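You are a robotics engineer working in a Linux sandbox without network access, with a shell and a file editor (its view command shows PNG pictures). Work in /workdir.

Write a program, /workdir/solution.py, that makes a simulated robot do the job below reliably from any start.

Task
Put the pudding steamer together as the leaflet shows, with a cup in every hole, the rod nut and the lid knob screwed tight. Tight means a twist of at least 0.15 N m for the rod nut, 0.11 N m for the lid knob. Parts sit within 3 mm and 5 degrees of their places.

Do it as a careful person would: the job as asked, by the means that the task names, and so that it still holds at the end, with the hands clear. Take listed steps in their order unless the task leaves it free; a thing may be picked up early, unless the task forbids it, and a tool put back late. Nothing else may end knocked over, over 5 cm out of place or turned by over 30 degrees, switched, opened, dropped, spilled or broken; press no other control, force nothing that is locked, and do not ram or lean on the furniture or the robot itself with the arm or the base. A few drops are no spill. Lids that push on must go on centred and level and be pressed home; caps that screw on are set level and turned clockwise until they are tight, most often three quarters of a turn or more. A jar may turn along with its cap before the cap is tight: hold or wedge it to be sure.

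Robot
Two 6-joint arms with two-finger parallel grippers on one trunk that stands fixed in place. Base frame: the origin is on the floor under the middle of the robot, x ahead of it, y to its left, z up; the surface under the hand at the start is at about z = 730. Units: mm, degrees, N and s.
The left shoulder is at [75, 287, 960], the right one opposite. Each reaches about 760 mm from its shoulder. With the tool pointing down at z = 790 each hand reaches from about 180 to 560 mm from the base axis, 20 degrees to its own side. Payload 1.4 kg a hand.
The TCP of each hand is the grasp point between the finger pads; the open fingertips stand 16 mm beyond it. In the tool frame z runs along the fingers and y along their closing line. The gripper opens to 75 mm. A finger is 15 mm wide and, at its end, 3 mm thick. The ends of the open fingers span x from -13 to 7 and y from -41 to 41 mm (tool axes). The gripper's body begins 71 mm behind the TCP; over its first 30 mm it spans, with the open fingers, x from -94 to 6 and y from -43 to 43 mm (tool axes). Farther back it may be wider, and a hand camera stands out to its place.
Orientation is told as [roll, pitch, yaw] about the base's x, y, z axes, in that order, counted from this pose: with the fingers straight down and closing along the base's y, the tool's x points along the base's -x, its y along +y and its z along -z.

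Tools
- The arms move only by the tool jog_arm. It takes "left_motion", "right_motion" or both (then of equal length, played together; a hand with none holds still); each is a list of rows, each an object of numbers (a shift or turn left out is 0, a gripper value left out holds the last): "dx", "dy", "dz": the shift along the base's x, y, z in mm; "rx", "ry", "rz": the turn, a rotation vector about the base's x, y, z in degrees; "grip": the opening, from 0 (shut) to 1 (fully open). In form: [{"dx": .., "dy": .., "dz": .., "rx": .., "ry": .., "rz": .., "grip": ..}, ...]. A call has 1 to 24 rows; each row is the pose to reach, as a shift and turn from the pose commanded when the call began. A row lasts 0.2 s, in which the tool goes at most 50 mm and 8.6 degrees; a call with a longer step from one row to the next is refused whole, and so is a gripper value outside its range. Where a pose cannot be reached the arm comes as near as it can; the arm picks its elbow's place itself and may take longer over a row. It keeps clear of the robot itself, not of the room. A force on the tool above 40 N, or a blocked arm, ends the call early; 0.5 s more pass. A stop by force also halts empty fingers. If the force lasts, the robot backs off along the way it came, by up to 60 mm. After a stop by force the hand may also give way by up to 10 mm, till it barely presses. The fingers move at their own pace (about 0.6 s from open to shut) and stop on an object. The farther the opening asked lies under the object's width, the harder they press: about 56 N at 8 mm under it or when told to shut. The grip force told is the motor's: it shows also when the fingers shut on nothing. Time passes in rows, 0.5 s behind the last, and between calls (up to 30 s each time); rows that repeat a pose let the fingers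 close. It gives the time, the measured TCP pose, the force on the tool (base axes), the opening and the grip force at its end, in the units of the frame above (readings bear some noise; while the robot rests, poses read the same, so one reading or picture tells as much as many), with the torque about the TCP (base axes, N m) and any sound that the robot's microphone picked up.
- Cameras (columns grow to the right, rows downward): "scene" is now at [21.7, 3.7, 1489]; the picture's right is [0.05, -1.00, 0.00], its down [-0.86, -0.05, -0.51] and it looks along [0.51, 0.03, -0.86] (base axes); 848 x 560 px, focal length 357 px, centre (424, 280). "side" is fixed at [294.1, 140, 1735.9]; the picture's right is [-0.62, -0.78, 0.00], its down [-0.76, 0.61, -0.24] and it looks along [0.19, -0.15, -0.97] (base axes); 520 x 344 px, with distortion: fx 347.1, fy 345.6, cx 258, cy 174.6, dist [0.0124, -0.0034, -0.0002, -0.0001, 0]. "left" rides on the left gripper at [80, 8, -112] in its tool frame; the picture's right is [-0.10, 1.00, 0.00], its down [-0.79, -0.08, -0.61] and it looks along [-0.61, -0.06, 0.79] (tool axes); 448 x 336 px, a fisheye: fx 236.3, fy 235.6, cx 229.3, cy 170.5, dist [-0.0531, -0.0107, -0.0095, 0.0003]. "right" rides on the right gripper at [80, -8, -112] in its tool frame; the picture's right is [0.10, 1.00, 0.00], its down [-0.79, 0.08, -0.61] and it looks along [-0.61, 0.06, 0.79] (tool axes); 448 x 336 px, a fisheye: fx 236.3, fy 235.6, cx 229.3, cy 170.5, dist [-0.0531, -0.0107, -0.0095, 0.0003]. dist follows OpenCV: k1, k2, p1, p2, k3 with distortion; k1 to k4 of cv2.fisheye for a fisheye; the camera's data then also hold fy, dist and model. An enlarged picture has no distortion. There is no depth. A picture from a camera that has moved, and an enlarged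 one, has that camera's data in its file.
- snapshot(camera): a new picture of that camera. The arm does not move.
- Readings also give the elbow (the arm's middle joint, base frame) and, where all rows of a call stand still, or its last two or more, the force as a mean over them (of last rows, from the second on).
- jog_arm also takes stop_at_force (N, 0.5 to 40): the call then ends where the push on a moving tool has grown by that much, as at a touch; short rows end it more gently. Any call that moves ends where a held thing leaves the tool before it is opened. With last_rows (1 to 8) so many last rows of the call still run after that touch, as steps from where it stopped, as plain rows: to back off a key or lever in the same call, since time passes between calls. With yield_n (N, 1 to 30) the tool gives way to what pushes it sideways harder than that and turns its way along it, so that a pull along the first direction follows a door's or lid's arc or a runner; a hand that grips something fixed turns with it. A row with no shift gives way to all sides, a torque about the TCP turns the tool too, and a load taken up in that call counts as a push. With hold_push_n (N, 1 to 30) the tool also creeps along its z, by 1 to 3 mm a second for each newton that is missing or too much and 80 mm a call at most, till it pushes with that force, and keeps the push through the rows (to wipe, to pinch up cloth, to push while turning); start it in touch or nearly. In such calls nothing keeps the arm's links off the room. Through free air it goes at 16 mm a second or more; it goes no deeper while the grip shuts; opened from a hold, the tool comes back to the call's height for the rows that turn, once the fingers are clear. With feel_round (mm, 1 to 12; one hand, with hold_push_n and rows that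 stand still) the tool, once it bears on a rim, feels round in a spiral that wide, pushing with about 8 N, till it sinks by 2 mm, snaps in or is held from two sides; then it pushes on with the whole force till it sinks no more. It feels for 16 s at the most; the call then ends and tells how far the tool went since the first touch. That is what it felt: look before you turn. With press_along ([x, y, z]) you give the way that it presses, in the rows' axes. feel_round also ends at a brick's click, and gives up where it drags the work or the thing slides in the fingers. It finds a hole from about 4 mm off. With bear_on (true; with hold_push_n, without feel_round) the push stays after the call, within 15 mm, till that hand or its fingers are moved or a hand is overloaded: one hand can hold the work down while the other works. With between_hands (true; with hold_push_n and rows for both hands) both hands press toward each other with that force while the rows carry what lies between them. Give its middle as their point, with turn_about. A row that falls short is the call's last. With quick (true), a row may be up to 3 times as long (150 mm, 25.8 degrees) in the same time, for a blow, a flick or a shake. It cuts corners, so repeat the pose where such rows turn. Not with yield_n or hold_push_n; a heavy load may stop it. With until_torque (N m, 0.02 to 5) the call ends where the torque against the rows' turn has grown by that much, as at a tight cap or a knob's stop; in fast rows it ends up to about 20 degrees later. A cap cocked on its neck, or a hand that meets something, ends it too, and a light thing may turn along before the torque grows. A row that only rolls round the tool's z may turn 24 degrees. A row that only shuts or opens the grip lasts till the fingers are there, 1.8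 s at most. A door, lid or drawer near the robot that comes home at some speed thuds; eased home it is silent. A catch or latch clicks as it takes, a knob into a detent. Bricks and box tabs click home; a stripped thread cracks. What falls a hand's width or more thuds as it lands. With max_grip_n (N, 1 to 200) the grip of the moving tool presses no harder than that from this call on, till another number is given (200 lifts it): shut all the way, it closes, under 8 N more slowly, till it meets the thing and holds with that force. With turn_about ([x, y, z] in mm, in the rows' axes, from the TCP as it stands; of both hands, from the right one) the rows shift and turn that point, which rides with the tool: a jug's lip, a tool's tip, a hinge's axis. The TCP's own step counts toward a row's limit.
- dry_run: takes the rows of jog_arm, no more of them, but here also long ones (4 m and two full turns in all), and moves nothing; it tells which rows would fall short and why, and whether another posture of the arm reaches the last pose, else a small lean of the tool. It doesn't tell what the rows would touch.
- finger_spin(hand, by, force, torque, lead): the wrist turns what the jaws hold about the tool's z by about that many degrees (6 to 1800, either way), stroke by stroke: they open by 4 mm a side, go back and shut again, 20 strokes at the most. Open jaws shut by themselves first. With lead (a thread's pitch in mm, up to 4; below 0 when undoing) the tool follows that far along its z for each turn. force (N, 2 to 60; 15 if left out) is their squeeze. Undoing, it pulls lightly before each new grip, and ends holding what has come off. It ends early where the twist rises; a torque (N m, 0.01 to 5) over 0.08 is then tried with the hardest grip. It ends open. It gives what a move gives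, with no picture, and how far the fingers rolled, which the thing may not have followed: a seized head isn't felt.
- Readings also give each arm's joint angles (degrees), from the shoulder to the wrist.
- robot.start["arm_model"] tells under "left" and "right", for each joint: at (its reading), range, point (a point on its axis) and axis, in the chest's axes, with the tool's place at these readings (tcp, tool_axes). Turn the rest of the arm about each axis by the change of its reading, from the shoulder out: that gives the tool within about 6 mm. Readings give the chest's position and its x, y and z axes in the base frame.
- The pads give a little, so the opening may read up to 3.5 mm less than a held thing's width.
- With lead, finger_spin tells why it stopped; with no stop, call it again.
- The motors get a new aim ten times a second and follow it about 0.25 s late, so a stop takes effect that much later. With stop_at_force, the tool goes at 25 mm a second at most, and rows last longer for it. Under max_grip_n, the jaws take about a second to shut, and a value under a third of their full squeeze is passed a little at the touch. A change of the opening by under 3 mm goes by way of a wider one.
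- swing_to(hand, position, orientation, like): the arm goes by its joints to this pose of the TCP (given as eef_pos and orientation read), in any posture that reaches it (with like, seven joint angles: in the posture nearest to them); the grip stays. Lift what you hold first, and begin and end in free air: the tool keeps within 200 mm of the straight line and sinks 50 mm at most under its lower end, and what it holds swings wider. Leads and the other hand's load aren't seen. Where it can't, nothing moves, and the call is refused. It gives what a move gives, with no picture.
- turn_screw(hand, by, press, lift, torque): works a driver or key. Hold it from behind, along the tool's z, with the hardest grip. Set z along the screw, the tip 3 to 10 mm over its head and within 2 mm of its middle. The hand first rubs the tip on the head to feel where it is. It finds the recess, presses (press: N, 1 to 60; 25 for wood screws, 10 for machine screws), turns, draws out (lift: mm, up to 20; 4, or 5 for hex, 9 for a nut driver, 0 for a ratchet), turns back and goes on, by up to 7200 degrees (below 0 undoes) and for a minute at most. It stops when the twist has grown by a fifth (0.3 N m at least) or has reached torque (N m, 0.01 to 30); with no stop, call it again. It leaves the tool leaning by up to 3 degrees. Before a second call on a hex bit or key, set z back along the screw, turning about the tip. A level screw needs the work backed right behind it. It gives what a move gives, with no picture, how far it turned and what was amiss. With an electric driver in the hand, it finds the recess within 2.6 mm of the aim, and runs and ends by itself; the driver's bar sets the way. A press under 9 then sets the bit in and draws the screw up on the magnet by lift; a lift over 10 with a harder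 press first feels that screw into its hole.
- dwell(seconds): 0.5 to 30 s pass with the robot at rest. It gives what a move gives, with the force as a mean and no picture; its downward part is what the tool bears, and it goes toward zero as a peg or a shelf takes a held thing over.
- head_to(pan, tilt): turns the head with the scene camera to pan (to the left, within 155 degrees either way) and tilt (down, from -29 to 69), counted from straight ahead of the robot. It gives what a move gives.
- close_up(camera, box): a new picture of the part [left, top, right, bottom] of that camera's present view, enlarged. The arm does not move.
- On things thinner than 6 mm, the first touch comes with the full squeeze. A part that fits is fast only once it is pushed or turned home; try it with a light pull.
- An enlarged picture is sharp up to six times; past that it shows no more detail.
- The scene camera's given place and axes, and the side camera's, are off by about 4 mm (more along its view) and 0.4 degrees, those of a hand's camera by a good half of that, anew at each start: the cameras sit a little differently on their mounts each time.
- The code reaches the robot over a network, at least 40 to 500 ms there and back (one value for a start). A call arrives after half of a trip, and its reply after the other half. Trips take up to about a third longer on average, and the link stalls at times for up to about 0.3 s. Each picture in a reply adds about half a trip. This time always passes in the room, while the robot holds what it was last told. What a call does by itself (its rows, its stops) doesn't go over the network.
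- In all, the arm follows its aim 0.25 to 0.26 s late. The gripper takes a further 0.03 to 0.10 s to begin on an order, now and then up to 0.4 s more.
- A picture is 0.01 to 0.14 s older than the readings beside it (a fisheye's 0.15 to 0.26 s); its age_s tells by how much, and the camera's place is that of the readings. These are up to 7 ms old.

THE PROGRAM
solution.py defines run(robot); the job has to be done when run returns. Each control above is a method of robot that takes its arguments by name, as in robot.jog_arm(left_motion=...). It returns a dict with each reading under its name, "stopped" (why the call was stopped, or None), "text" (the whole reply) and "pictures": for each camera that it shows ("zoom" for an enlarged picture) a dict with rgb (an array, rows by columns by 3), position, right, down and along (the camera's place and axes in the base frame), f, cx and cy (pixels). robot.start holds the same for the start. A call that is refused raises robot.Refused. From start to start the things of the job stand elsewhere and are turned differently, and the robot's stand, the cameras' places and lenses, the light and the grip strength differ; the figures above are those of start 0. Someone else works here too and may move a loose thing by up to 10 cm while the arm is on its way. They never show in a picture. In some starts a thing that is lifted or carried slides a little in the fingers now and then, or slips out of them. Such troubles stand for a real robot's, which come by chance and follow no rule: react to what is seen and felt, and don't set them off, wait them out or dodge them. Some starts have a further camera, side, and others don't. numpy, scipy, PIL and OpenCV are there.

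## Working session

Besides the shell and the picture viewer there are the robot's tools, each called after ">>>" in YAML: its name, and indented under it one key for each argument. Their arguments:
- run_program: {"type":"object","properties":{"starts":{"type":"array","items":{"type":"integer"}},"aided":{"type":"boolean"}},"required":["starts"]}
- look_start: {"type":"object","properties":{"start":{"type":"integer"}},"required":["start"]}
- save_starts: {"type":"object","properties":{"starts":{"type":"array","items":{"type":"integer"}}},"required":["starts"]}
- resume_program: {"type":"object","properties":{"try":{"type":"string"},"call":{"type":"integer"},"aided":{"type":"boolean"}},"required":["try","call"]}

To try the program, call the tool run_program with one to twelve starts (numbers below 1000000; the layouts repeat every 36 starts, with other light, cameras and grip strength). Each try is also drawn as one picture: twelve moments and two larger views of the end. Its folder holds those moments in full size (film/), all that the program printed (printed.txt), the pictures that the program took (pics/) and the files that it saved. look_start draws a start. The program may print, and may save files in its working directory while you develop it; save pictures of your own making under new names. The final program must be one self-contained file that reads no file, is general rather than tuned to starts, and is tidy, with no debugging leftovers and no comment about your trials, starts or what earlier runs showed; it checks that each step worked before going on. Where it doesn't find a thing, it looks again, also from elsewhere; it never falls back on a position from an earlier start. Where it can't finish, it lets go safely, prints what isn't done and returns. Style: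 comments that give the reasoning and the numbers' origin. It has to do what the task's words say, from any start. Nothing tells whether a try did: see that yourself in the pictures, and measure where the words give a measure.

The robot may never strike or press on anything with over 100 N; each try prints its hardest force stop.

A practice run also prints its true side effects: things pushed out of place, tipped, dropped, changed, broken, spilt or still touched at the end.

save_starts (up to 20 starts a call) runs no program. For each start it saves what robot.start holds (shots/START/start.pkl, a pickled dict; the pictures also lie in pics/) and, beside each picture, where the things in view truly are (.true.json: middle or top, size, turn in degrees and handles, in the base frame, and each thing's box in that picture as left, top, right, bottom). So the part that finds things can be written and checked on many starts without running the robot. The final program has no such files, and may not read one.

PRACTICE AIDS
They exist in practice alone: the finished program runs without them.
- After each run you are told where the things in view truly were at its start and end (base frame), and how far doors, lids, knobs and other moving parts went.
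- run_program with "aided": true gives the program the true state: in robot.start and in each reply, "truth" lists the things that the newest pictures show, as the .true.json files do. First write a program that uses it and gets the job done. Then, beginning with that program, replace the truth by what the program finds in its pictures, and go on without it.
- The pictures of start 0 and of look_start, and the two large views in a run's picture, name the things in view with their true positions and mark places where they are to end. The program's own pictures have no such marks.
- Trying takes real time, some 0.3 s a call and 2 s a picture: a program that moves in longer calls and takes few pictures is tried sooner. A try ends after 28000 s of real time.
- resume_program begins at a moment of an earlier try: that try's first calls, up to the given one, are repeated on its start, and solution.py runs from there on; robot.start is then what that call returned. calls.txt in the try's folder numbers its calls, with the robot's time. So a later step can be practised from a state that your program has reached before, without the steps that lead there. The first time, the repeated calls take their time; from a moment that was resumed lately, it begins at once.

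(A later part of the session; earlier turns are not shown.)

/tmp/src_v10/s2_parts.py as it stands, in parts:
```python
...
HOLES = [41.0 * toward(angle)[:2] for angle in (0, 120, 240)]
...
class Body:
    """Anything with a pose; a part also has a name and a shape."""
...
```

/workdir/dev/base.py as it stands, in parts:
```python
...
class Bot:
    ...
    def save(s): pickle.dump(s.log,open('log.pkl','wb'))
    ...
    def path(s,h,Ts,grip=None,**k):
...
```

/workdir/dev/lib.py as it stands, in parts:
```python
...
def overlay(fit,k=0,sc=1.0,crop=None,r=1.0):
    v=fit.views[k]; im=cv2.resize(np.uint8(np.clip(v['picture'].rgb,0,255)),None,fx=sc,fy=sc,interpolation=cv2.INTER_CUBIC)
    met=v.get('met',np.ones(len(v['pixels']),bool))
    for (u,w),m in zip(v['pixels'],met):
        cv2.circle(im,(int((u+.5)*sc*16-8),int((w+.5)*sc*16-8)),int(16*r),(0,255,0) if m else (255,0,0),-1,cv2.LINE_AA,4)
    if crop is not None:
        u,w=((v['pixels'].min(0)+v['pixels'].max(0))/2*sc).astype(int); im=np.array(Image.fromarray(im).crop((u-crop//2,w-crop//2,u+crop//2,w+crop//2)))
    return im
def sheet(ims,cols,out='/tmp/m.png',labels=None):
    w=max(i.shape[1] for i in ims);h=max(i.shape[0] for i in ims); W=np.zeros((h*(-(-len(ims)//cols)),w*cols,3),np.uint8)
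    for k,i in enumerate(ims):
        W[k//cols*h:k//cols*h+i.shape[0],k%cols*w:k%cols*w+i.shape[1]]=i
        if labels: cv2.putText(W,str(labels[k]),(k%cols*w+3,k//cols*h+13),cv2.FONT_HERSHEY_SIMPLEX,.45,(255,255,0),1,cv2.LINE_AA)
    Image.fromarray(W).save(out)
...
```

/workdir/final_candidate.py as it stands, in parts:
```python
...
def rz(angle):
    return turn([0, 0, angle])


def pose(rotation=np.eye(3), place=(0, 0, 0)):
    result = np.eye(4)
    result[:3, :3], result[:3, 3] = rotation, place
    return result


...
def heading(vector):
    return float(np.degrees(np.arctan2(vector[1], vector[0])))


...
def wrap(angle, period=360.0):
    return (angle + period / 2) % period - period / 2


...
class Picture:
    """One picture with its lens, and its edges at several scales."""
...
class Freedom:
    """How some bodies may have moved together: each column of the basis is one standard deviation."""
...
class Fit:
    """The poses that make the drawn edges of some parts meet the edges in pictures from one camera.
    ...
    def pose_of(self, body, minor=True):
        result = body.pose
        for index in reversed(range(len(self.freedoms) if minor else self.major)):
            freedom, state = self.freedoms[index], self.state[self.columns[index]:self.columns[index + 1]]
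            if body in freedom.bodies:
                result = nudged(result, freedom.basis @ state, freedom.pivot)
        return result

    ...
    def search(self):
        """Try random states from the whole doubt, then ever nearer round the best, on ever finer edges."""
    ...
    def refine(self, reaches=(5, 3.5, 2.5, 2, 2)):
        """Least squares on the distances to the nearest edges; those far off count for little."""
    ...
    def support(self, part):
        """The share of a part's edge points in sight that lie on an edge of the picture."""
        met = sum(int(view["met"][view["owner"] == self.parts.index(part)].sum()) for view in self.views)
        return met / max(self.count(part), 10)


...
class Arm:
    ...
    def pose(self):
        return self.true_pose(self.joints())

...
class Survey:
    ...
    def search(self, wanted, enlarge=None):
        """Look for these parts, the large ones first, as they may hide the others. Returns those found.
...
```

```bash
cd /workdir; sed -n 1,226p src/s3_vision.py; grep -n "LEAFLET" -A16 src/s2_parts.py src/s6_scene.py | head -70
```

```text
# ======================================================================================
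# Seeing. Everything is measured in one way: the edges of known shapes are drawn into a
# picture, and the poses that are free are changed till they lie on the picture's edges.
# ======================================================================================

class Picture:
    """One picture with its lens, and its edges at several scales."""

    def __init__(self, data):
        self.rgb = np.asarray(data["rgb"])
        self.height, self.width = self.rgb.shape[:2]
        self.focal = np.array([data["f"], data.get("fy", data["f"])], float)
        self.centre = np.array([data["cx"], data["cy"]], float) - 0.5  # told from a pixel's corner
        self.fisheye = data["dist"] if data.get("model") == "fisheye" else None
        left, _, right = np.linalg.svd(np.array([data["right"], data["down"], data["along"]]).T)
        self.pose = pose(left @ right, data["position"])
        # Brightness, and blue against red: the hue tells steel from the board and from wood
        # even where they are equally bright. Red and green weigh most, as the board is blue.
        red, green, blue = np.moveaxis(self.rgb.astype(np.float32), 2, 0)
        self.tones = np.dstack([0.5 * red + 0.4 * green + 0.1 * blue, 0.9 * (blue - red)])
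        self.slopes = self.slopes_of(self.tones, 0.8)
        self.fields = {}

    @staticmethod
    def slopes_of(tones, blur):
        smooth = cv2.GaussianBlur(tones, (0, 0), blur)
        return np.dstack([cv2.Scharr(smooth, cv2.CV_32F, 1, 0), cv2.Scharr(smooth, cv2.CV_32F, 0, 1)]) / 32

    def field(self, level):
        """Edge directions at 1 / 2^level of the size: two channels unsigned, two signed."""
        if level not in self.fields:
            tones = self.tones
            for _ in range(level):
                tones = cv2.pyrDown(tones)
            slopes = self.slopes_of(tones, 0.7)
            across, along = slopes[..., :2], slopes[..., 2:]
            power = (slopes ** 2).sum(2) + 4.0 ** 2  # grain gives slopes of up to about 4 levels a pixel
            field = np.dstack([(across ** 2 - along ** 2).sum(2) / power, 2 * (across * along).sum(2) / power,
                               across[..., 0] / np.sqrt(power), along[..., 0] / np.sqrt(power)])
            self.fields[level] = cv2.GaussianBlur(field, (0, 0), 0.8)
        return self.fields[level]

    def project(self, points):
        """Pixels of points given in the camera's axes; those out of the lens's field land far outside."""
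        flat, depth = points[..., :2], points[..., 2:]
        if self.fisheye is None:
            return np.where(depth > 5, self.centre + self.focal * flat / np.maximum(depth, 5), -1e4)
        radius = np.linalg.norm(flat, axis=-1, keepdims=True) + 1e-9
        angle = np.arctan2(radius, depth)
        bent = angle * (1 + sum(k * angle ** (2 * i + 2) for i, k in enumerate(self.fisheye)))
        return np.where(angle < 1.0, self.centre + self.focal * flat * bent / radius, -1e4)  # black from 1.03 rad on

    def inside(self, pixels, margin=3):
        return ((pixels > margin) & (pixels < [self.width - 1 - margin, self.height - 1 - margin])).all(-1)


def sample(image, pixels):
    """Values of an image at a two-dimensional array of pixels."""
    return cv2.remap(image, pixels.astype(np.float32), None, cv2.INTER_LINEAR, borderMode=cv2.BORDER_CONSTANT)


class Freedom:
    """How some bodies may have moved together: each column of the basis is one standard deviation."""

    def __init__(self, bodies, basis, pivot=None):
        self.bodies = bodies
        self.pivot = bodies[0].pose[:3, 3].copy() if pivot is None else pivot
        basis = np.asarray(basis, float)
        self.basis = np.diag(basis)[:, basis > 0] if basis.ndim == 1 else basis


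class Fit:
    """The poses that make the drawn edges of some parts meet the edges in pictures from one camera.
    Screens only hide things. Minor freedoms are too small to be searched; they only take up small errors."""

    def __init__(self, pictures, camera, parts, freedoms, screens=(), minor=()):
        self.pictures, self.camera, self.parts, self.screens = pictures, camera, list(parts), list(screens)
        self.freedoms, self.major = list(freedoms) + list(minor), len(freedoms)
        self.columns = np.cumsum([0] + [freedom.basis.shape[1] for freedom in self.freedoms])
        self.state = np.zeros(self.columns[-1])  # in standard deviations
        self.spread = np.eye(len(self.state))
        self.views = []

    def pose_of(self, body, minor=True):
        result = body.pose
        for index in reversed(range(len(self.freedoms) if minor else self.major)):
            freedom, state = self.freedoms[index], self.state[self.columns[index]:self.columns[index + 1]]
            if body in freedom.bodies:
                result = nudged(result, freedom.basis @ state, freedom.pivot)
        return result

    def draw(self):
        """Find the edge points in sight, their pixels, and how these move with the state."""
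        camera = self.pose_of(self.camera)
        eye, to_camera = camera[:3, 3], inverse(camera)
        poses = {body: self.pose_of(body) for body in self.parts + self.screens}
        edges = [part.shape.edges_from(poses[part], eye) for part in self.parts]
        owner = np.repeat(np.arange(len(edges)), [len(rows) for rows in edges])
        edges = np.concatenate(edges)
        wanted = np.any([picture.inside(picture.project(carry(to_camera, edges[:, PLACE])))
                         for picture in self.pictures], axis=0)
        for body, frame in poses.items():
            if body in self.parts and isinstance(body.shape, Gripper):
                continue  # only its outline is drawn
            back = inverse(frame)
            wanted[wanted] = ~body.shape.hides(carry(back, edges[wanted, PROBE]), carry(back, eye))
        edges, owner = edges[wanted], owner[wanted]
        motion = np.zeros((len(edges), 3, len(self.state)))
        for freedom, first, last in zip(self.freedoms, self.columns, self.columns[1:]):
            share = np.array([float(part in freedom.bodies) - (self.camera in freedom.bodies) for part in self.parts])
            lever = (edges[:, PLACE] - freedom.pivot)[:, :, None]
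            swept = np.cross(np.radians(freedom.basis[3:])[None], lever, axis=1)
            motion[:, :, first:last] = share[owner, None, None] * (freedom.basis[:3] + swept)
        self.views = []
        for picture in self.pictures:
            pixels = picture.project(carry(to_camera, edges[:, PLACE]))
            seen = picture.inside(pixels)
            rows, pixels = edges[seen], pixels[seen]
            lens = np.stack([picture.project(carry(to_camera, rows[:, PLACE] + 0.01 * axis)) - pixels
                             for axis in np.eye(3)], axis=2) / 0.01
            normal = unit(np.einsum("nij,nj->ni", lens, rows[:, TANGENT])) @ [[0, 1], [-1, 0]]
            normal *= np.where(np.einsum("ni,nij,nj->n", normal, lens, rows[:, INWARD]) < 0, -1, 1)[:, None]
            self.views.append(dict(picture=picture, pixels=pixels, normal=normal, owner=owner[seen],
                                   motion=lens @ motion[seen], edges=rows,
                                   noise=np.hypot(0.3, rows[:, SLACK] * np.linalg.norm(lens, axis=(1, 2)) / 1.4)))

    def score(self, steps, blur, shading=1.0):
        """How well edges of the right direction and shading lie under the drawn ones, for each trial step."""
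        total, count = np.zeros(len(steps)), 0
        for view in self.views:
            if not len(view["pixels"]):
                continue
            every = slice(None, None, 1 + len(view["pixels"]) // 250)
            zoom = view["picture"].focal[0] / min(picture.focal[0] for picture in self.pictures)
            level = int(np.clip(np.round(np.log2(blur * zoom)), 0, 4))
            pixels = view["pixels"][every] + np.einsum("nij,kj->kni", view["motion"][every], steps, optimize=True)
            x, y = view["normal"][every].T
            shade = shading * view["edges"][every, SHADE]
            wanted = np.stack([x * x - y * y, 2 * x * y, shade * x, shade * y], 1).astype(np.float32)
            total += sample(view["picture"].field(level), pixels / 2 ** level).reshape(len(steps), -1) @ wanted.ravel()
            count += len(wanted)
        return total / max(count, 1)

    def search(self):
        """Try random states from the whole doubt, then ever nearer round the best, on ever finer edges."""
        self.draw()
        widest = min(picture.focal[0] for picture in self.pictures)
        rows = np.concatenate([np.einsum("ni,nij->nj", view["normal"], view["motion"])
                               * widest / view["picture"].focal[0] for view in self.views])
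        if len(rows) < 8:
            return self
        rows[:, self.columns[self.major]:] = 0
        power, ways = np.linalg.eigh(rows.T @ rows / len(rows))
        power, ways = power[-self.columns[self.major]:], ways[:, -self.columns[self.major]:]
        effect = np.sqrt(np.maximum(power, 1e-9))  # pixels for one standard deviation along each way
        finest = widest / max(picture.focal[0] for picture in self.pictures)
        blur, seeds, width = max(effect.max() / 4, finest), np.zeros((1, len(effect))), 1.3 * np.ones(len(effect))
        tries = int(np.clip(150 * np.prod(np.maximum(effect / blur, 1)), 200, 5000))
        while True:
            steps = seeds[:, None] + RANDOM.normal(size=(len(seeds), tries, len(effect))) * width * (effect > blur / 3)
            steps[:, 0] = seeds
            steps = steps.reshape(-1, len(effect))
            merit = self.score(steps @ ways.T, blur) - 0.004 * ((self.state + steps @ ways.T) ** 2).sum(1)
            order = np.argsort(-merit)
            kept = [order[0]]
            for index in order[1:300]:
                if len(kept) < 8 and np.linalg.norm((steps[kept] - steps[index]) * effect, axis=1).min() > 1.5 * blur:
                    kept.append(index)
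            if blur < 0.75 * finest:
                break
            seeds, tries, width, blur = steps[kept], 120, np.minimum(0.7, 0.6 * blur / effect), blur * 0.6
        self.state = self.state + ways @ steps[order[0]]
        return self

    @staticmethod
    def match(view, reach):
        """Distance along each normal to the likeliest edge within reach, and that edge's strength."""
        offsets = np.linspace(-1, 1, 25) * reach[:, None]
        slopes = sample(view["picture"].slopes, view["pixels"][:, None] + offsets[..., None] * view["normal"][:, None])
        x, y = view["normal"].T[:, :, None, None]
        across, along = slopes[..., :2] * x + slopes[..., 2:] * y, slopes[..., 2:] * x - slopes[..., :2] * y
        strength = np.linalg.norm(across, axis=2)
        merit = np.sqrt(np.maximum(strength - np.linalg.norm(along, axis=2), 0))
        merit *= np.where(across[..., 0] * view["edges"][:, SHADE, None] < 0, 0.4, 1.0)
        merit *= np.exp(-(offsets / reach[:, None]) ** 2)
        peak = (strength[:, 1:-1] >= strength[:, :-2]) & (strength[:, 1:-1] > strength[:, 2:])
        best, each = (merit[:, 1:-1] * peak).argmax(1) + 1, np.arange(len(reach))
        before, at, after = (strength[each, best + k] for k in (-1, 0, 1))
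        fine = np.clip(0.5 * (before - after) / (before - 2 * at + after - 1e-9), -1, 1) * reach / 12
        found = peak[each, best - 1] & (at > 1.5 * np.linalg.norm(along[each, best], axis=1))
        return offsets[each, best] + fine, at * found

    def refine(self, reaches=(5, 3.5, 2.5, 2, 2)):
        """Least squares on the distances to the nearest edges; those far off count for little."""
        for reach in reaches:
            self.draw()
            self.views = [view for view in self.views if len(view["pixels"])]
            if not self.views:
                break
            for view in self.views:
                view["gap"], view["strength"] = self.match(view, reach + 1.5 * view["noise"])
                view["rows"] = np.einsum("ni,nij->nj", view["normal"], view["motion"])
            rows, gap, noise, strength, owner = (np.concatenate([view[key] for view in self.views])
                                                 for key in ("rows", "gap", "noise", "strength", "owner"))
            # A part's errors go together, so however many points it has, they count as 30 at most.
            trust = strength ** 2 / (strength ** 2 + 5.0 ** 2)
            trust *= np.minimum(1, 30 / (np.bincount(owner, trust) + 1e-9))[owner] / noise ** 2
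            step = np.zeros(len(self.state))
            for tolerance in (0.6 * reach, 0.4 * reach, 0.25 * reach, 0.2 * reach):
                weight = trust / (1 + ((gap - rows @ step) / (tolerance + 1.5 * noise)) ** 2) ** 2
                self.spread = np.linalg.inv(rows.T @ (rows * weight[:, None]) + np.eye(len(step)))
                step = self.spread @ (rows.T @ (weight * gap) - self.state)
            self.state = self.state + step
            for view in self.views:
                view["met"] = (view["strength"] > 2.5) & (abs(view["gap"] - view["rows"] @ step) < 0.4 + 1.5 * view["noise"])
        return self

    def count(self, part):
        return sum(int((view["owner"] == self.parts.index(part)).sum()) for view in self.views)

    def support(self, part):
        """The share of a part's edge points in sight that lie on an edge of the picture."""
        met = sum(int(view["met"][view["owner"] == self.parts.index(part)].sum()) for view in self.views)
        return met / max(self.count(part), 10)


src/s6_scene.py:7:LEAFLET = ([("footed tier", "pan", (0, 0, 2.4))] + [("cup", "footed tier", (*hole, 25.7 - 19.8)) for hole in HOLES]
src/s6_scene.py-8-           + [("tube", "footed tier", (0, 0, 25.7)), ("flat tier", "footed tier", (0, 0, 65.7))]
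src/s6_scene.py-9-           + [("cup", "flat tier", (*hole, 2.2 - 19.8)) for hole in HOLES]
src/s6_scene.py-10-           + [("nut", "footed tier", (0, 0, 81.7)), ("lid", "pan", (0, 0, 34)), ("knob", "lid", (0, 0, 87.6))])
src/s6_scene.py-11-
src/s6_scene.py-12-# Where a part is pinched (the height on its axis, its width there) and with how many N. The fingertips stay
src/s6_scene.py-13-# 1 to 2 mm above the plate under the flat tier's hub, the dome under the lid's stud, and the plate round a
src/s6_scene.py-14-# cup in its hole. Gates are the narrow places on its way down: their height over the seat, and the play there.
src/s6_scene.py-15-Handling = namedtuple("Handling", "height width squeeze gates")
src/s6_scene.py-16-HANDLING = {"footed tier": Handling(80, 8, 200, [(45, 4), (8, 1.5)]), "cup": Handling(31, 50, 15, [(20, 2)]),
src/s6_scene.py-17-            "tube": Handling(27, 16, 20, [(67.7, 0.8)]), "flat tier": Handling(12, 16, 200, [(27.7, 0.8)]),
src/s6_scene.py-18-            "nut": Handling(12, 24.5, 25, [(11.7, 0.6)]), "lid": Handling(96.5, 6, 200, [(68, 3), (11.3, 1)]),
src/s6_scene.py-19-            "knob": Handling(18, 32, 25, [(10.4, 0.6)])}
src/s6_scene.py-20-
src/s6_scene.py-21-# A threaded part's pitch, the push that keeps it on the thread, and the twist asked for. Whatever carries it turns
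src/s6_scene.py-22-# along in the pan once it is tight, so the hand pins that down: each N of firm push holds about 0.01 N m.
src/s6_scene.py-23-Thread = namedtuple("Thread", "pitch push firm_push twist")
--
src/s6_scene.py:70:        self.seats = [Seat(self, *step) for step in LEAFLET]
src/s6_scene.py-71-        self.ruled_out = []  # names and places of parts that the head seemed to see, and a hand did not
src/s6_scene.py-72-        self.last_held = None  # the name of the part that was picked up last
src/s6_scene.py-73-
src/s6_scene.py-74-    def one(self, name):
src/s6_scene.py-75-        for part in self.parts:
src/s6_scene.py-76-            if part.name == name:
src/s6_scene.py-77-                return part
src/s6_scene.py-78-        raise Trouble(f"the {name} has not been found")
src/s6_scene.py-79-
src/s6_scene.py-80-    def load_of(self, base):
src/s6_scene.py-81-        """A part with all that has been fitted to it."""
src/s6_scene.py-82-        return [base] + [rider for seat in self.seats if seat.part and seat.base == base.name for rider in self.load_of(seat.part)]
src/s6_scene.py-83-
src/s6_scene.py-84-    def move_load(self, base, frame):
src/s6_scene.py-85-        """Give a part this pose; what is fitted to it goes along."""
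src/s6_scene.py-86-        change = frame @ np.linalg.inv(base.pose)
```

```bash
cd /workdir; python3 - <<'E'
from PIL import Image, ImageDraw
d='runs/057_start9028/pics/'
ids=['679_zoom','713_zoom','742_zoom','741_right','745_left','963_zoom']
im=Image.new('RGB',(640*3,520*2))
for i,n in enumerate(ids):
    p=Image.open(d+n+'.png').convert('RGB'); p.thumbnail((640,520)) if max(p.size)>640 else None
    s=min(640/p.size[0],520/p.size[1]); p=p.resize((int(p.size[0]*s),int(p.size[1]*s)),Image.BICUBIC)
    ImageDraw.Draw(p).text((4,4),n,fill=(255,255,0))
    im.paste(p,((i%3)*640,(i//3)*520))
im.save('/tmp/m9028b.png')
E
cat runs/057_start9028/pics/741_right.json
```

```text
{"position": [411.2, -91.5, 963.9], "right": [-0.552, 0.8338, -0.0105], "down": [0.436, 0.2992, 0.8488], "along": [0.7108, 0.4639, -0.5287], "f": 236.3, "cx": 229.3, "cy": 170.5, "fy": 235.6, "dist": [-0.0531, -0.0107, -0.0095, 0.0003], "model": "fisheye", "age_s": 0.205}
```

View /tmp/m9028b.png

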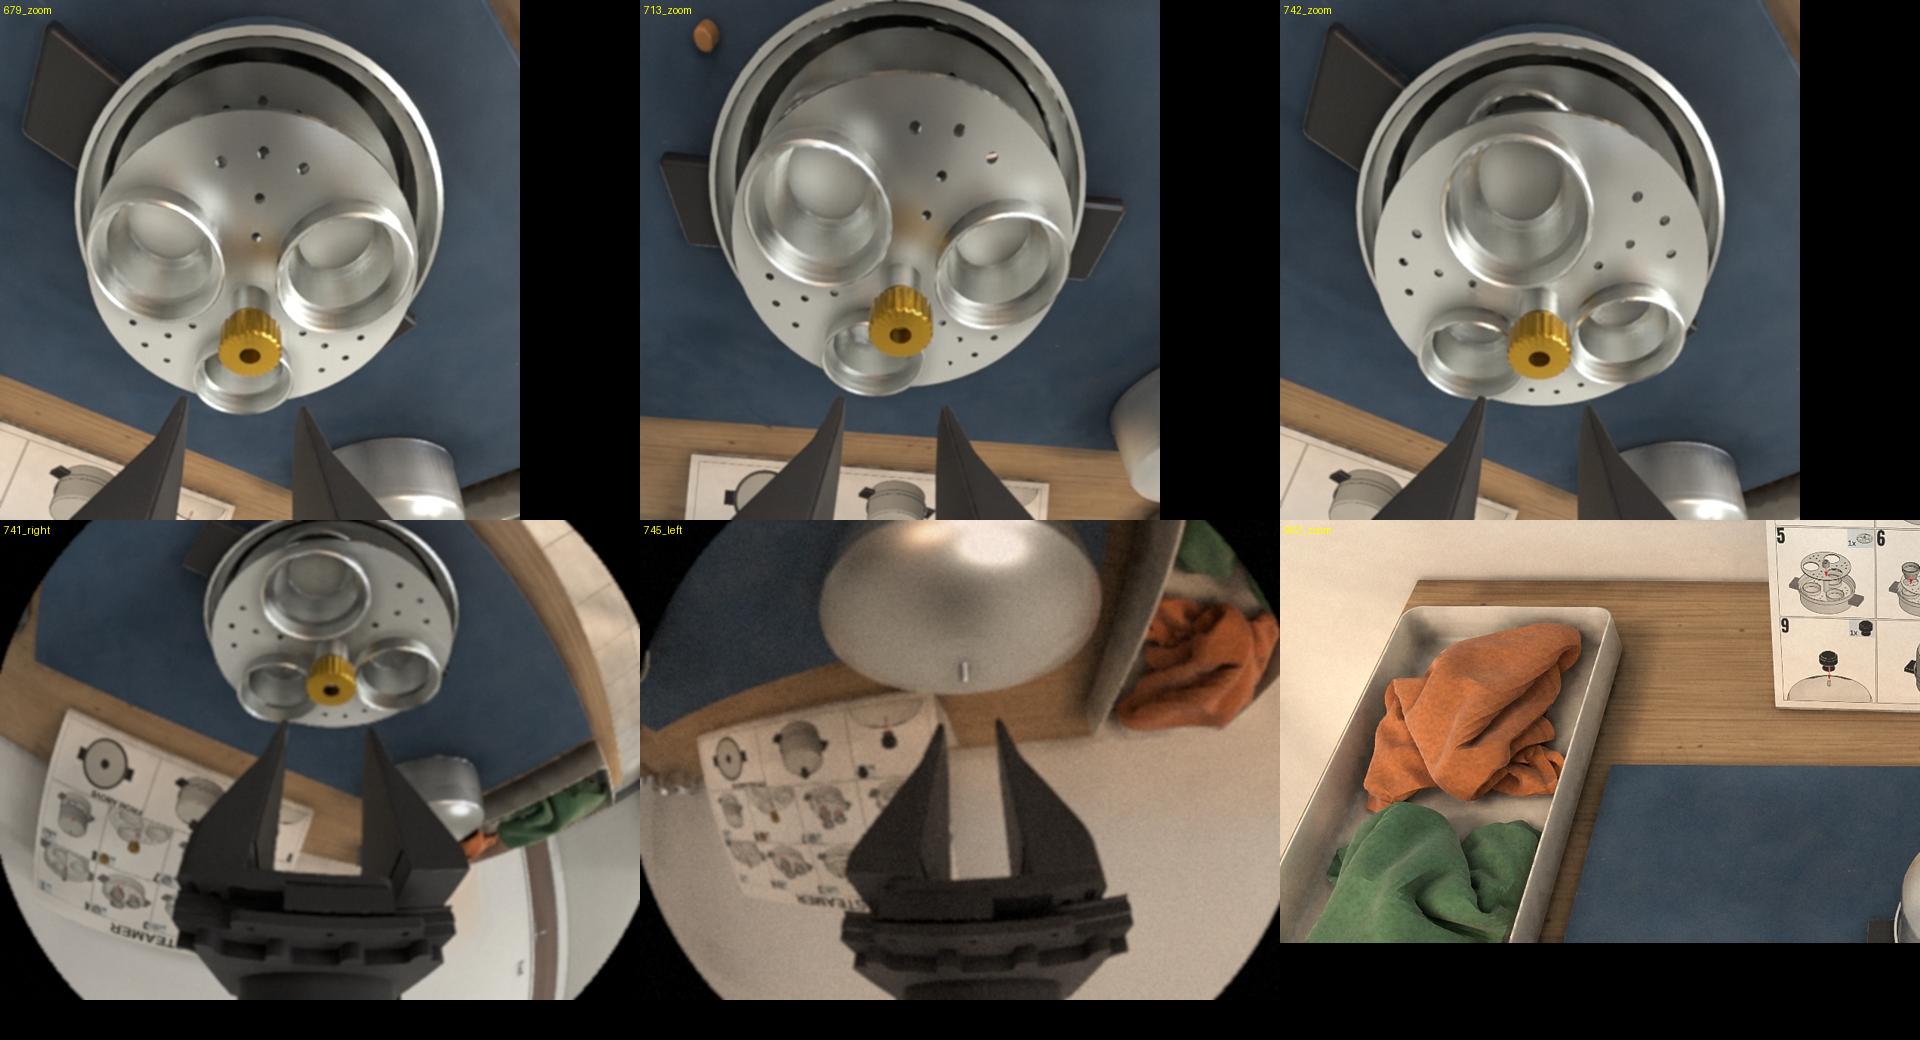

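```bash
cd /workdir/dev; cat > /tmp/fit9028.py <<'E'
import sys; sys.path.insert(0,'/workdir/dev')
from lib import *
import json
def pic(d,n):
    j=json.load(open(f'{d}/{n}.json')); j['rgb']=np.array(Image.open(f'{d}/{n}.png').convert('RGB')); return Picture(j)
def measure(d,a,b,xy):
    P=[pic(d,a),pic(d,b)]; best=None
    for ty in range(0,120,30):
        pan=Body(pose(rz(PY),[*xy,742]),'pan')
        foot=Body(pose(rz(ty),[*xy,744.4]),'footed tier'); flat=Body(pose(rz(ty),[*xy,744.4+65.7]),'flat tier')
        cups=[Body(flat.pose@pose(np.eye(3),[*h,2.2-19.8]),'cup') for h in HOLES]
        nut=Body(pose(np.eye(3),[*xy,744.4+81.7]),'nut')
        load=[foot,flat,*cups,nut]; cam=Body(P[0].pose)
        fr=[Freedom([cam],[5,5,4,2,2,0.01],np.array([*xy,830.])),Freedom(load,[1.5,1.5,0,0,0,12]),Freedom([pan],[0,0,0,0,0,8])]
        f=Fit(P,cam,[pan]+load,fr).search().refine()
        s=f.support(pan)+f.support(flat)+np.mean([f.support(c) for c in cups])
        if best is None or s>best[0]: best=(s,f,pan,flat)
    s,f,pan,flat=best
    py,ty=heading(f.pose_of(pan)[:3,0]),heading(f.pose_of(flat)[:3,0])
    print(a,'support %.2f pan %.1f flat %.1f  wanted turn %.1f'%(s,py,ty,wrap(py+30-ty,60)),flush=True)
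    return overlay(f,1)
d='/workdir/runs/057_start9028/pics'; PY=90
ims=[measure(d,f'{n}_right',f'{n+1}_zoom',(506,-30)) for n in (678,692,708,712,728,737,741)]
sheet(ims,4)
E
grep -n '"pan"' -B1 -A8 ../src/s2_parts.py | head -60; time python3 /tmp/fit9028.py
```

```text
144-                   posts=[(-110, y, 5, 12) for y in (-142, -202)]),
145:    "pan": Shape([(0, 0), (72, 0), (74, 32), (80, 34), (81, 45.3), (79, 45.3), (78, 34), (72, 34), (71, 2), (0, 2)],
146-                 [ring(81, 45.3, "top", 1, 0.3)] + [rectangle(*ends, 19.5, 29.5, slack=0.8) for ends in ((-103, -60), (60, 103))],
147-                 posts=[(x, y, 11, 30) for x in (-94, -80, 80, 94) for y in (-10, 10)]),
148-    "footed tier": Shape([(0, 23.7), (69, 23.7), (69, 25.7), (4, 25.7), (4, 92), (3, 93.4), (0, 93.4)],
149-                         plate_edges(25.7) + [ring(3, 93.4, "top", 1)], [((4, 28), (4, 91), 0, 0.1)], HOLES,
150-                         feet=[51 * toward(angle) for angle in (60, 180, 300)]),
151-    "flat tier": Shape([(4.4, 0), (69, 0), (69, 2.2), (8, 2.2), (8, 16), (5.6, 16), (4.4, 14.7), (4.4, 0)],
152-                       plate_edges(2.2) + bore_edges(16), [((8, 3), (8, 16), 0, 0.1)], HOLES),
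153-    "cup": Shape([(0, 0), (16.6, 0), (21.2, 19.8), (24.7, 20), (24.7, 30), (25.5, 31.3), (23.9, 31.3), (23.9, 21), (20.4, 21),
678_right support 2.09 pan 86.4 flat 28.9  wanted turn 27.4
692_right support 2.07 pan 86.5 flat 103.6  wanted turn 12.9
708_right support 1.98 pan 89.3 flat 103.2  wanted turn 16.1
712_right support 2.06 pan 86.1 flat -16.7  wanted turn 12.9
728_right support 2.05 pan 85.9 flat 103.3  wanted turn 12.6
737_right support 2.00 pan 85.8 flat 103.5  wanted turn 12.3
741_right support 2.05 pan 86.1 flat 103.6  wanted turn 12.5
real	0m8.130s
user	0m11.305s
sys	0m0.626s
```

View /tmp/m.png

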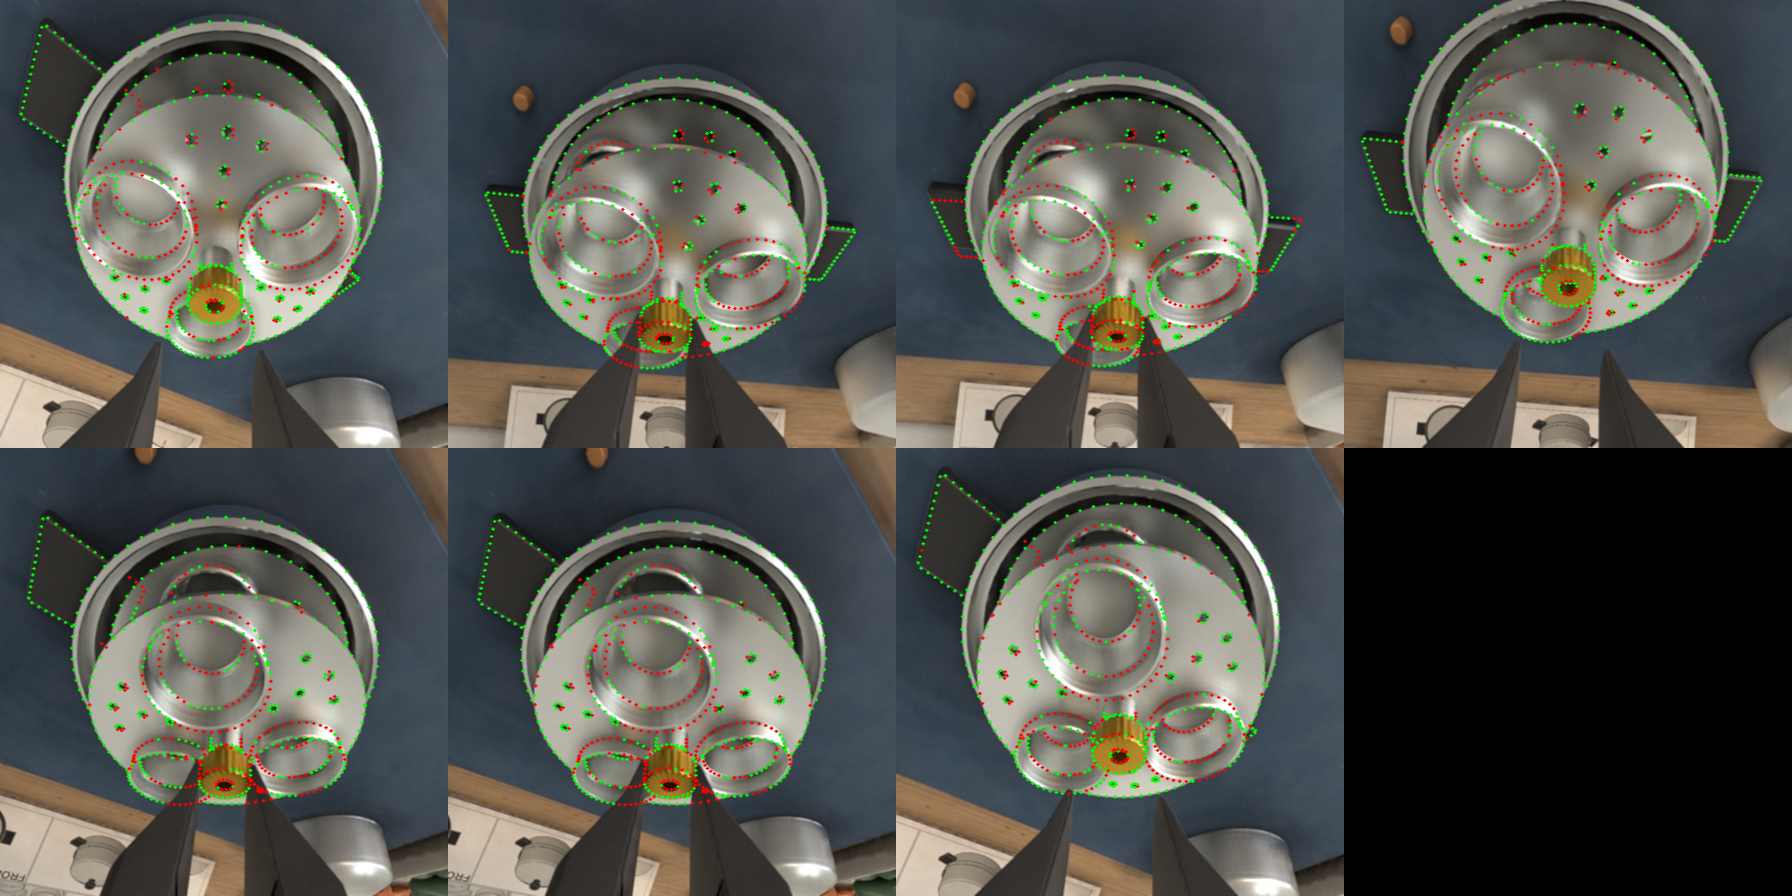

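```bash
cd /workdir; for d in $(ls -d runs/05[2-7]*); do echo $d $(stat -c %y $d/solution.py | cut -c12-19) first $(stat -c %y $d/pics/000_scene.png | cut -c12-19) last $(stat -c %y $d/film.png | cut -c12-19) $(wc -l < $d/calls.txt) $(ls $d/pics | wc -l); done; ls runs | cut -c1-3 | uniq -c | sort -rn | head -5
```

```text
runs/052_start31 11:45:14 first 00:00:00 last 00:00:00 886 634
runs/052_start32 11:45:08 first 00:00:00 last 00:00:00 869 608
runs/052_start33 11:45:18 first 00:00:00 last 00:00:00 890 618
runs/052_start34 11:45:11 first 00:00:00 last 00:00:00 495 492
runs/053_start34 12:27:18 first last 00:00:00 227 14
runs/054_start34 12:31:28 first last 00:00:00 287 78
runs/055_start1006 12:35:00 first 00:00:00 last 00:00:00 807 558
runs/055_start2001 12:34:55 first 00:00:00 last 00:00:00 789 576
runs/055_start3002 12:34:58 first 00:00:00 last 00:00:00 841 604
runs/055_start35 12:34:53 first 00:00:00 last 00:00:00 984 698
runs/056_start4003 13:14:30 first 00:00:00 last 00:00:00 844 622
runs/056_start5009 13:14:31 first 00:00:00 last 00:00:00 928 664
runs/056_start6018 13:14:32 first 00:00:00 last 00:00:00 866 652
runs/056_start7031 13:14:34 first 00:00:00 last 00:00:00 858 606
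runs/057_start10021 13:55:20 first 00:00:00 last 00:00:00 627 740
runs/057_start11047 13:55:25 first 00:00:00 last 00:00:00 997 780
runs/057_start8012 13:55:25 first 00:00:00 last 00:00:00 847 582
runs/057_start9028 13:55:19 first 00:00:00 last 00:00:00 907 658
     12 028
     10 010
      4 057
      4 056
      4 055stat: cannot statx 'runs/053_start34/pics/000_scene.png': No such file or directory
stat: cannot statx 'runs/054_start34/pics/000_scene.png': No such file or directory
```

```bash
cd /workdir; sed -n 325,394p src/s8_hands.py; grep -n "def plate_edges" -A14 src/s2_parts.py
```

```text
            arm.land(aim((top + 4.5) * UP), 2 * play, 3, held.place())
            before = held.place()
            look(1, top)
            if seat.name == "lid" and top < gates[0][0] and length(held.place() - before) > 4:  # it has 6 mm of room round the tiers
                arm.follow(arm.postures([aim(rise * UP) for rise in np.linspace(top + 8, hover, 8)]), 8.0)
                raise Trouble("the lid has swung in the fingers, and may have pushed the tiers")
            shift = self.pass_gate(arm, aim, look, top, play, threaded)
        height = gates[0][0] - 5 if threaded else 0
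        try:
            if threaded:
                arm.follow(arm.postures([aim(shift + height * UP, -angle) for angle in np.linspace(0, FIRST_TURN, 10)]),
                           press=THREADS[seat.name].push)
            else:
                self.lower(arm, aim, shift, seat)
        finally:  # drawn back from here, the part might take the steamer along
            part = self.let_go(arm, pose(rz(yaw), seat.target() + height * UP), narrow_opening(seat.name))
        seat.part = part  # if it has dragged the steamer along, the two have moved as one
        try:
            self.look_at(arm, part, [1.5, 1.5, 1.5, 1, 1, 2], 1.5)
        finally:
            seat.vacate()
        if not seat.fill(part):
            raise Trouble(f"the {part.name} sits {length(part.place() - seat.place()):.0f} mm off its seat "
                          f"and leans by {lean_of(part.pose):.0f} degrees")

    # ---- screwing ----

    def screw(self, seat):
        """Run a threaded part down in clockwise strokes, watching the gap under it close, then tighten it."""
        part, thread, height = seat.part, THREADS[seat.name], HANDLING[seat.name].height
        arm, pitch, half = self.planner.strokes(part)
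        outward = heading(part.place() - arm.shoulder)

        def tool(aside, rise=0):
            return pinching(part.place(height + rise), tool_axes(outward + aside, pitch))

        def arc(start, end, rise=0):
            return arm.postures([tool(aside, rise) for aside in np.linspace(start, end, 2 + int(abs(end - start) / 10))])

        self.approach(arm, part, inverse(tool(half)) @ part.pose)
        advance, gaps, push = thread.pitch * half / 180, [], thread.firm_push
        while len(gaps) < 15 + 10 / advance:
            gaps.append(part.place()[2] - seat.place()[2])
            stalled = len(gaps) > 8 and np.mean(gaps[-8:-5]) - np.mean(gaps[-3:]) < advance
            if stalled and gaps[-1] > 2.5:
                if gaps[0] - gaps[-1] < 1.5 and gaps[-1] > HANDLING[seat.name].gates[0][0] - 7.5:
                    seat.vacate()  # it has never caught, and can be lifted off
                raise Trouble(f"the {seat.name} does not run down its thread, and stands {gaps[-1]:.0f} mm high")
            firm = stalled or gaps[-1] < 1.0
            arm.slide(tool(half))
            self.pinch(arm, seat.name, 200 if firm else 18)
            end, twist = -half, 0
            if firm:
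                end, twist = self.tighten(arm, tool, half, push, thread.twist)
                push = min(push + 2 * (twist > thread.twist), thread.firm_push + 5)
            else:
                arm.follow(arc(half, end), press=thread.push)
            part.pose = shifted(part.pose, -min(advance, max(gaps[-1], 0)) * UP)
            arm.slide(tool(end))
            arm.grip(HANDLING[seat.name].width + 13)
            arm.follow(arc(end, half, 3) + arm.postures([tool(half)]))
            if firm and seat.name == "nut":
                self.scene.find_turn(self.pictures(arm), Body(arm.pose() @ arm.mount), 2)
            self.look_at(arm, part, [0, 0, 1, 0, 0, 0], 1.5 if firm else 1)
            if twist > thread.twist + TWIST_MARGIN and part.place()[2] - seat.place()[2] < 2:
                seat.done = True
                arm.slide(tool(half, 40), 8.0)
                return
        raise Trouble(f"the {seat.name} does not come tight")

132:def plate_edges(height):
133-    return ([ring(69, height, "top", 1)] + [ring(HOLE_RADIUS, height, "hole", 1, centre=hole) for hole in HOLES]
134-            + [ring(2, height, "hole", 1, 0.2, hole) for hole in STEAM_HOLES])
135-
136-
137-def bore_edges(height):
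138-    """The mouth of the tube or of the flat tier's hub: a bright face, a chamfer and the dark bore."""
139-    return [ring(8, height, "top", 1), ring(5.6, height, "hole", 1, 0.15), ring(4.4, height - 1.3, "hole", 1, 0.15)]
140-
141-
142-SHAPES = {
143-    "board": Board([(0, 0)], [rectangle(-BOARD_HALF[0], BOARD_HALF[0], BOARD_HALF[1], 0, slack=1.0, spacing=15)],
144-                   posts=[(-110, y, 5, 12) for y in (-142, -202)]),
145-    "pan": Shape([(0, 0), (72, 0), (74, 32), (80, 34), (81, 45.3), (79, 45.3), (78, 34), (72, 34), (71, 2), (0, 2)],
146-                 [ring(81, 45.3, "top", 1, 0.3)] + [rectangle(*ends, 19.5, 29.5, slack=0.8) for ends in ((-103, -60), (60, 103))],
```

```bash
cd /workdir; grep -n "def find_turn" -A28 src/s*.py; grep -n "find_turn" src/*.py; for n in 010 028 029 011; do for d in $(ls -d runs/${n}_*); do echo $d $(stat -c %y $d/solution.py | cut -c6-19) $(wc -l < $d/calls.txt) $(ls $d/pics | wc -l); done; done; for d in $(ls -d runs/04[4-9]* runs/05[01]*); do echo $d $(stat -c %y $d/solution.py | cut -c6-19) $(wc -l < $d/calls.txt); done
```

```text
src/s6_scene.py:160:    def find_turn(self, pictures, camera, doubt):
src/s6_scene.py-161-        """Find how far the upper tier has turned: at a knock, or along with the tight nut, which ties the lower one to it.
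src/s6_scene.py-162-        A tier that meets under 40 % of its edges at any turn is hidden by something, and is taken to have stayed."""
src/s6_scene.py-163-        fitted = [part.name for part in self.stack()]
src/s6_scene.py-164-        tier = self.one("flat tier" if "flat tier" in fitted and "nut" not in fitted else "footed tier")
src/s6_scene.py-165-        pivot, trials = tier.place(), []
src/s6_scene.py-166-        for angle in range(-60, 60, 5):
src/s6_scene.py-167-            parts = [Body(turned(part.pose, rz(angle), pivot), part.name) for part in self.load_of(tier)]
src/s6_scene.py-168-            fit = Fit(pictures, camera, parts, [Freedom(parts, [doubt, doubt, 0, 0, 0, 2])], [self.one("pan")]).search().refine((3, 2))
src/s6_scene.py-169-            trials.append((sum(fit.support(part) * fit.count(part) for part in parts), sum(map(fit.count, parts)), angle + 2 * fit.state[-1]))
src/s6_scene.py-170-        met, count, angle = max(trials)
src/s6_scene.py-171-        if met > 0.4 * count:
src/s6_scene.py-172-            self.move_load(tier, turned(tier.pose, rz(angle), pivot))
src/s6_scene.py-173-
src/s6_scene.py-174-    def follow_pan(self, picture):
src/s6_scene.py-175-        """Find where the pan has got to, with all that is in it."""
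src/s6_scene.py-176-        pan = self.one("pan")
src/s6_scene.py-177-        fit = Fit([picture], self.camera, self.stack(), self.play(2.5)).search().refine()
src/s6_scene.py-178-        if fit.support(pan) > 0.5:
src/s6_scene.py-179-            self.move_load(pan, shifted(pan.pose, fit.pose_of(pan)[:3, 3] - pan.place()))
src/s6_scene.py-180-        else:
src/s6_scene.py-181-            for found in Survey(self, picture, self.camera, []).search(["pan"]):
src/s6_scene.py-182-                self.move_load(pan, pose(rz(yaw_of(pan) + wrap(yaw_of(found) - yaw_of(pan), 180)), found.place()))
src/s6_scene.py-183-
src/s6_scene.py-184-    def follow_stack(self, picture):
src/s6_scene.py-185-        """Bring what is in the pan up to date. Returns the seats that are in sight, but no longer show their part."""
src/s6_scene.py-186-        stack, covers = self.stack(), list(filter(self.in_pan, self.loose()))
src/s6_scene.py-187-        if len(stack) > 1 and not covers and not any(part.name == "lid" for part in stack):
src/s6_scene.py-188-            self.find_turn([picture], self.camera, 2.5)
src/s6_scene.py:160:    def find_turn(self, pictures, camera, doubt):
src/s6_scene.py:188:            self.find_turn([picture], self.camera, 2.5)
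src/s8_hands.py:387:                self.scene.find_turn(self.pictures(arm), Body(arm.pose() @ arm.mount), 2)
runs/010_start1 12-23 17:52:30 18 38
runs/010_start10 12-23 17:52:27 17 36
runs/010_start12 12-23 17:52:12 18 38
runs/010_start15 12-23 17:52:32 17 36
runs/010_start16 12-23 17:52:48 18 38
runs/010_start17 12-23 17:52:49 18 38
runs/010_start18 12-23 17:52:11 18 38
runs/010_start19 12-23 17:52:11 17 36
runs/010_start3 12-23 17:52:14 17 36
runs/010_start8 12-23 17:52:29 18 38
runs/028_start36 12-23 20:26:18 8 18
runs/028_start37 12-23 20:25:59 8 18
runs/028_start39 12-23 20:26:17 8 18
runs/028_start40 12-23 20:25:58 10 22
runs/028_start44 12-23 20:26:17 8 18
runs/028_start46 12-23 20:25:38 10 22
runs/028_start48 12-23 20:26:16 10 22
runs/028_start50 12-23 20:25:39 8 18
runs/028_start51 12-23 20:25:39 8 18
runs/028_start52 12-23 20:25:58 8 18
runs/028_start53 12-23 20:25:57 10 22
runs/028_start55 12-23 20:25:39 8 18
runs/029_start1 12-23 21:17:50 820 534
runs/029_start10 12-23 21:17:50 845 590
runs/029_start6 12-23 21:17:49 637 488
runs/029_start8 12-23 21:17:51 878 590
runs/011_start10 12-23 18:12:41 68 74
runs/044_start41 12-24 06:23:04 677
runs/045_start113 12-24 06:43:28 844
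runs/045_start42 12-24 06:43:31 827
runs/045_start44 12-24 06:43:28 844
runs/045_start47 12-24 06:43:31 837
runs/046_start20 12-24 07:17:03 917
runs/046_start21 12-24 07:17:02 764
runs/046_start22 12-24 07:17:05 911
runs/046_start23 12-24 07:17:05 799
runs/047_start22 12-24 08:10:55 1138
runs/047_start56 12-24 08:10:56 909
runs/047_start57 12-24 08:10:55 899
runs/047_start59 12-24 08:10:56 884
runs/048_start22 12-24 09:20:56 1182
runs/049_start22 12-24 09:52:59 966
runs/050_start24 12-24 10:22:51 942
runs/050_start25 12-24 10:22:54 872
runs/050_start26 12-24 10:22:53 888
runs/050_start27 12-24 10:22:48 765
runs/051_start28 12-24 10:56:34 822
runs/051_start29 12-24 10:56:36 764
runs/051_start30 12-24 10:56:31 886
runs/051_start31 12-24 10:56:36 996
```

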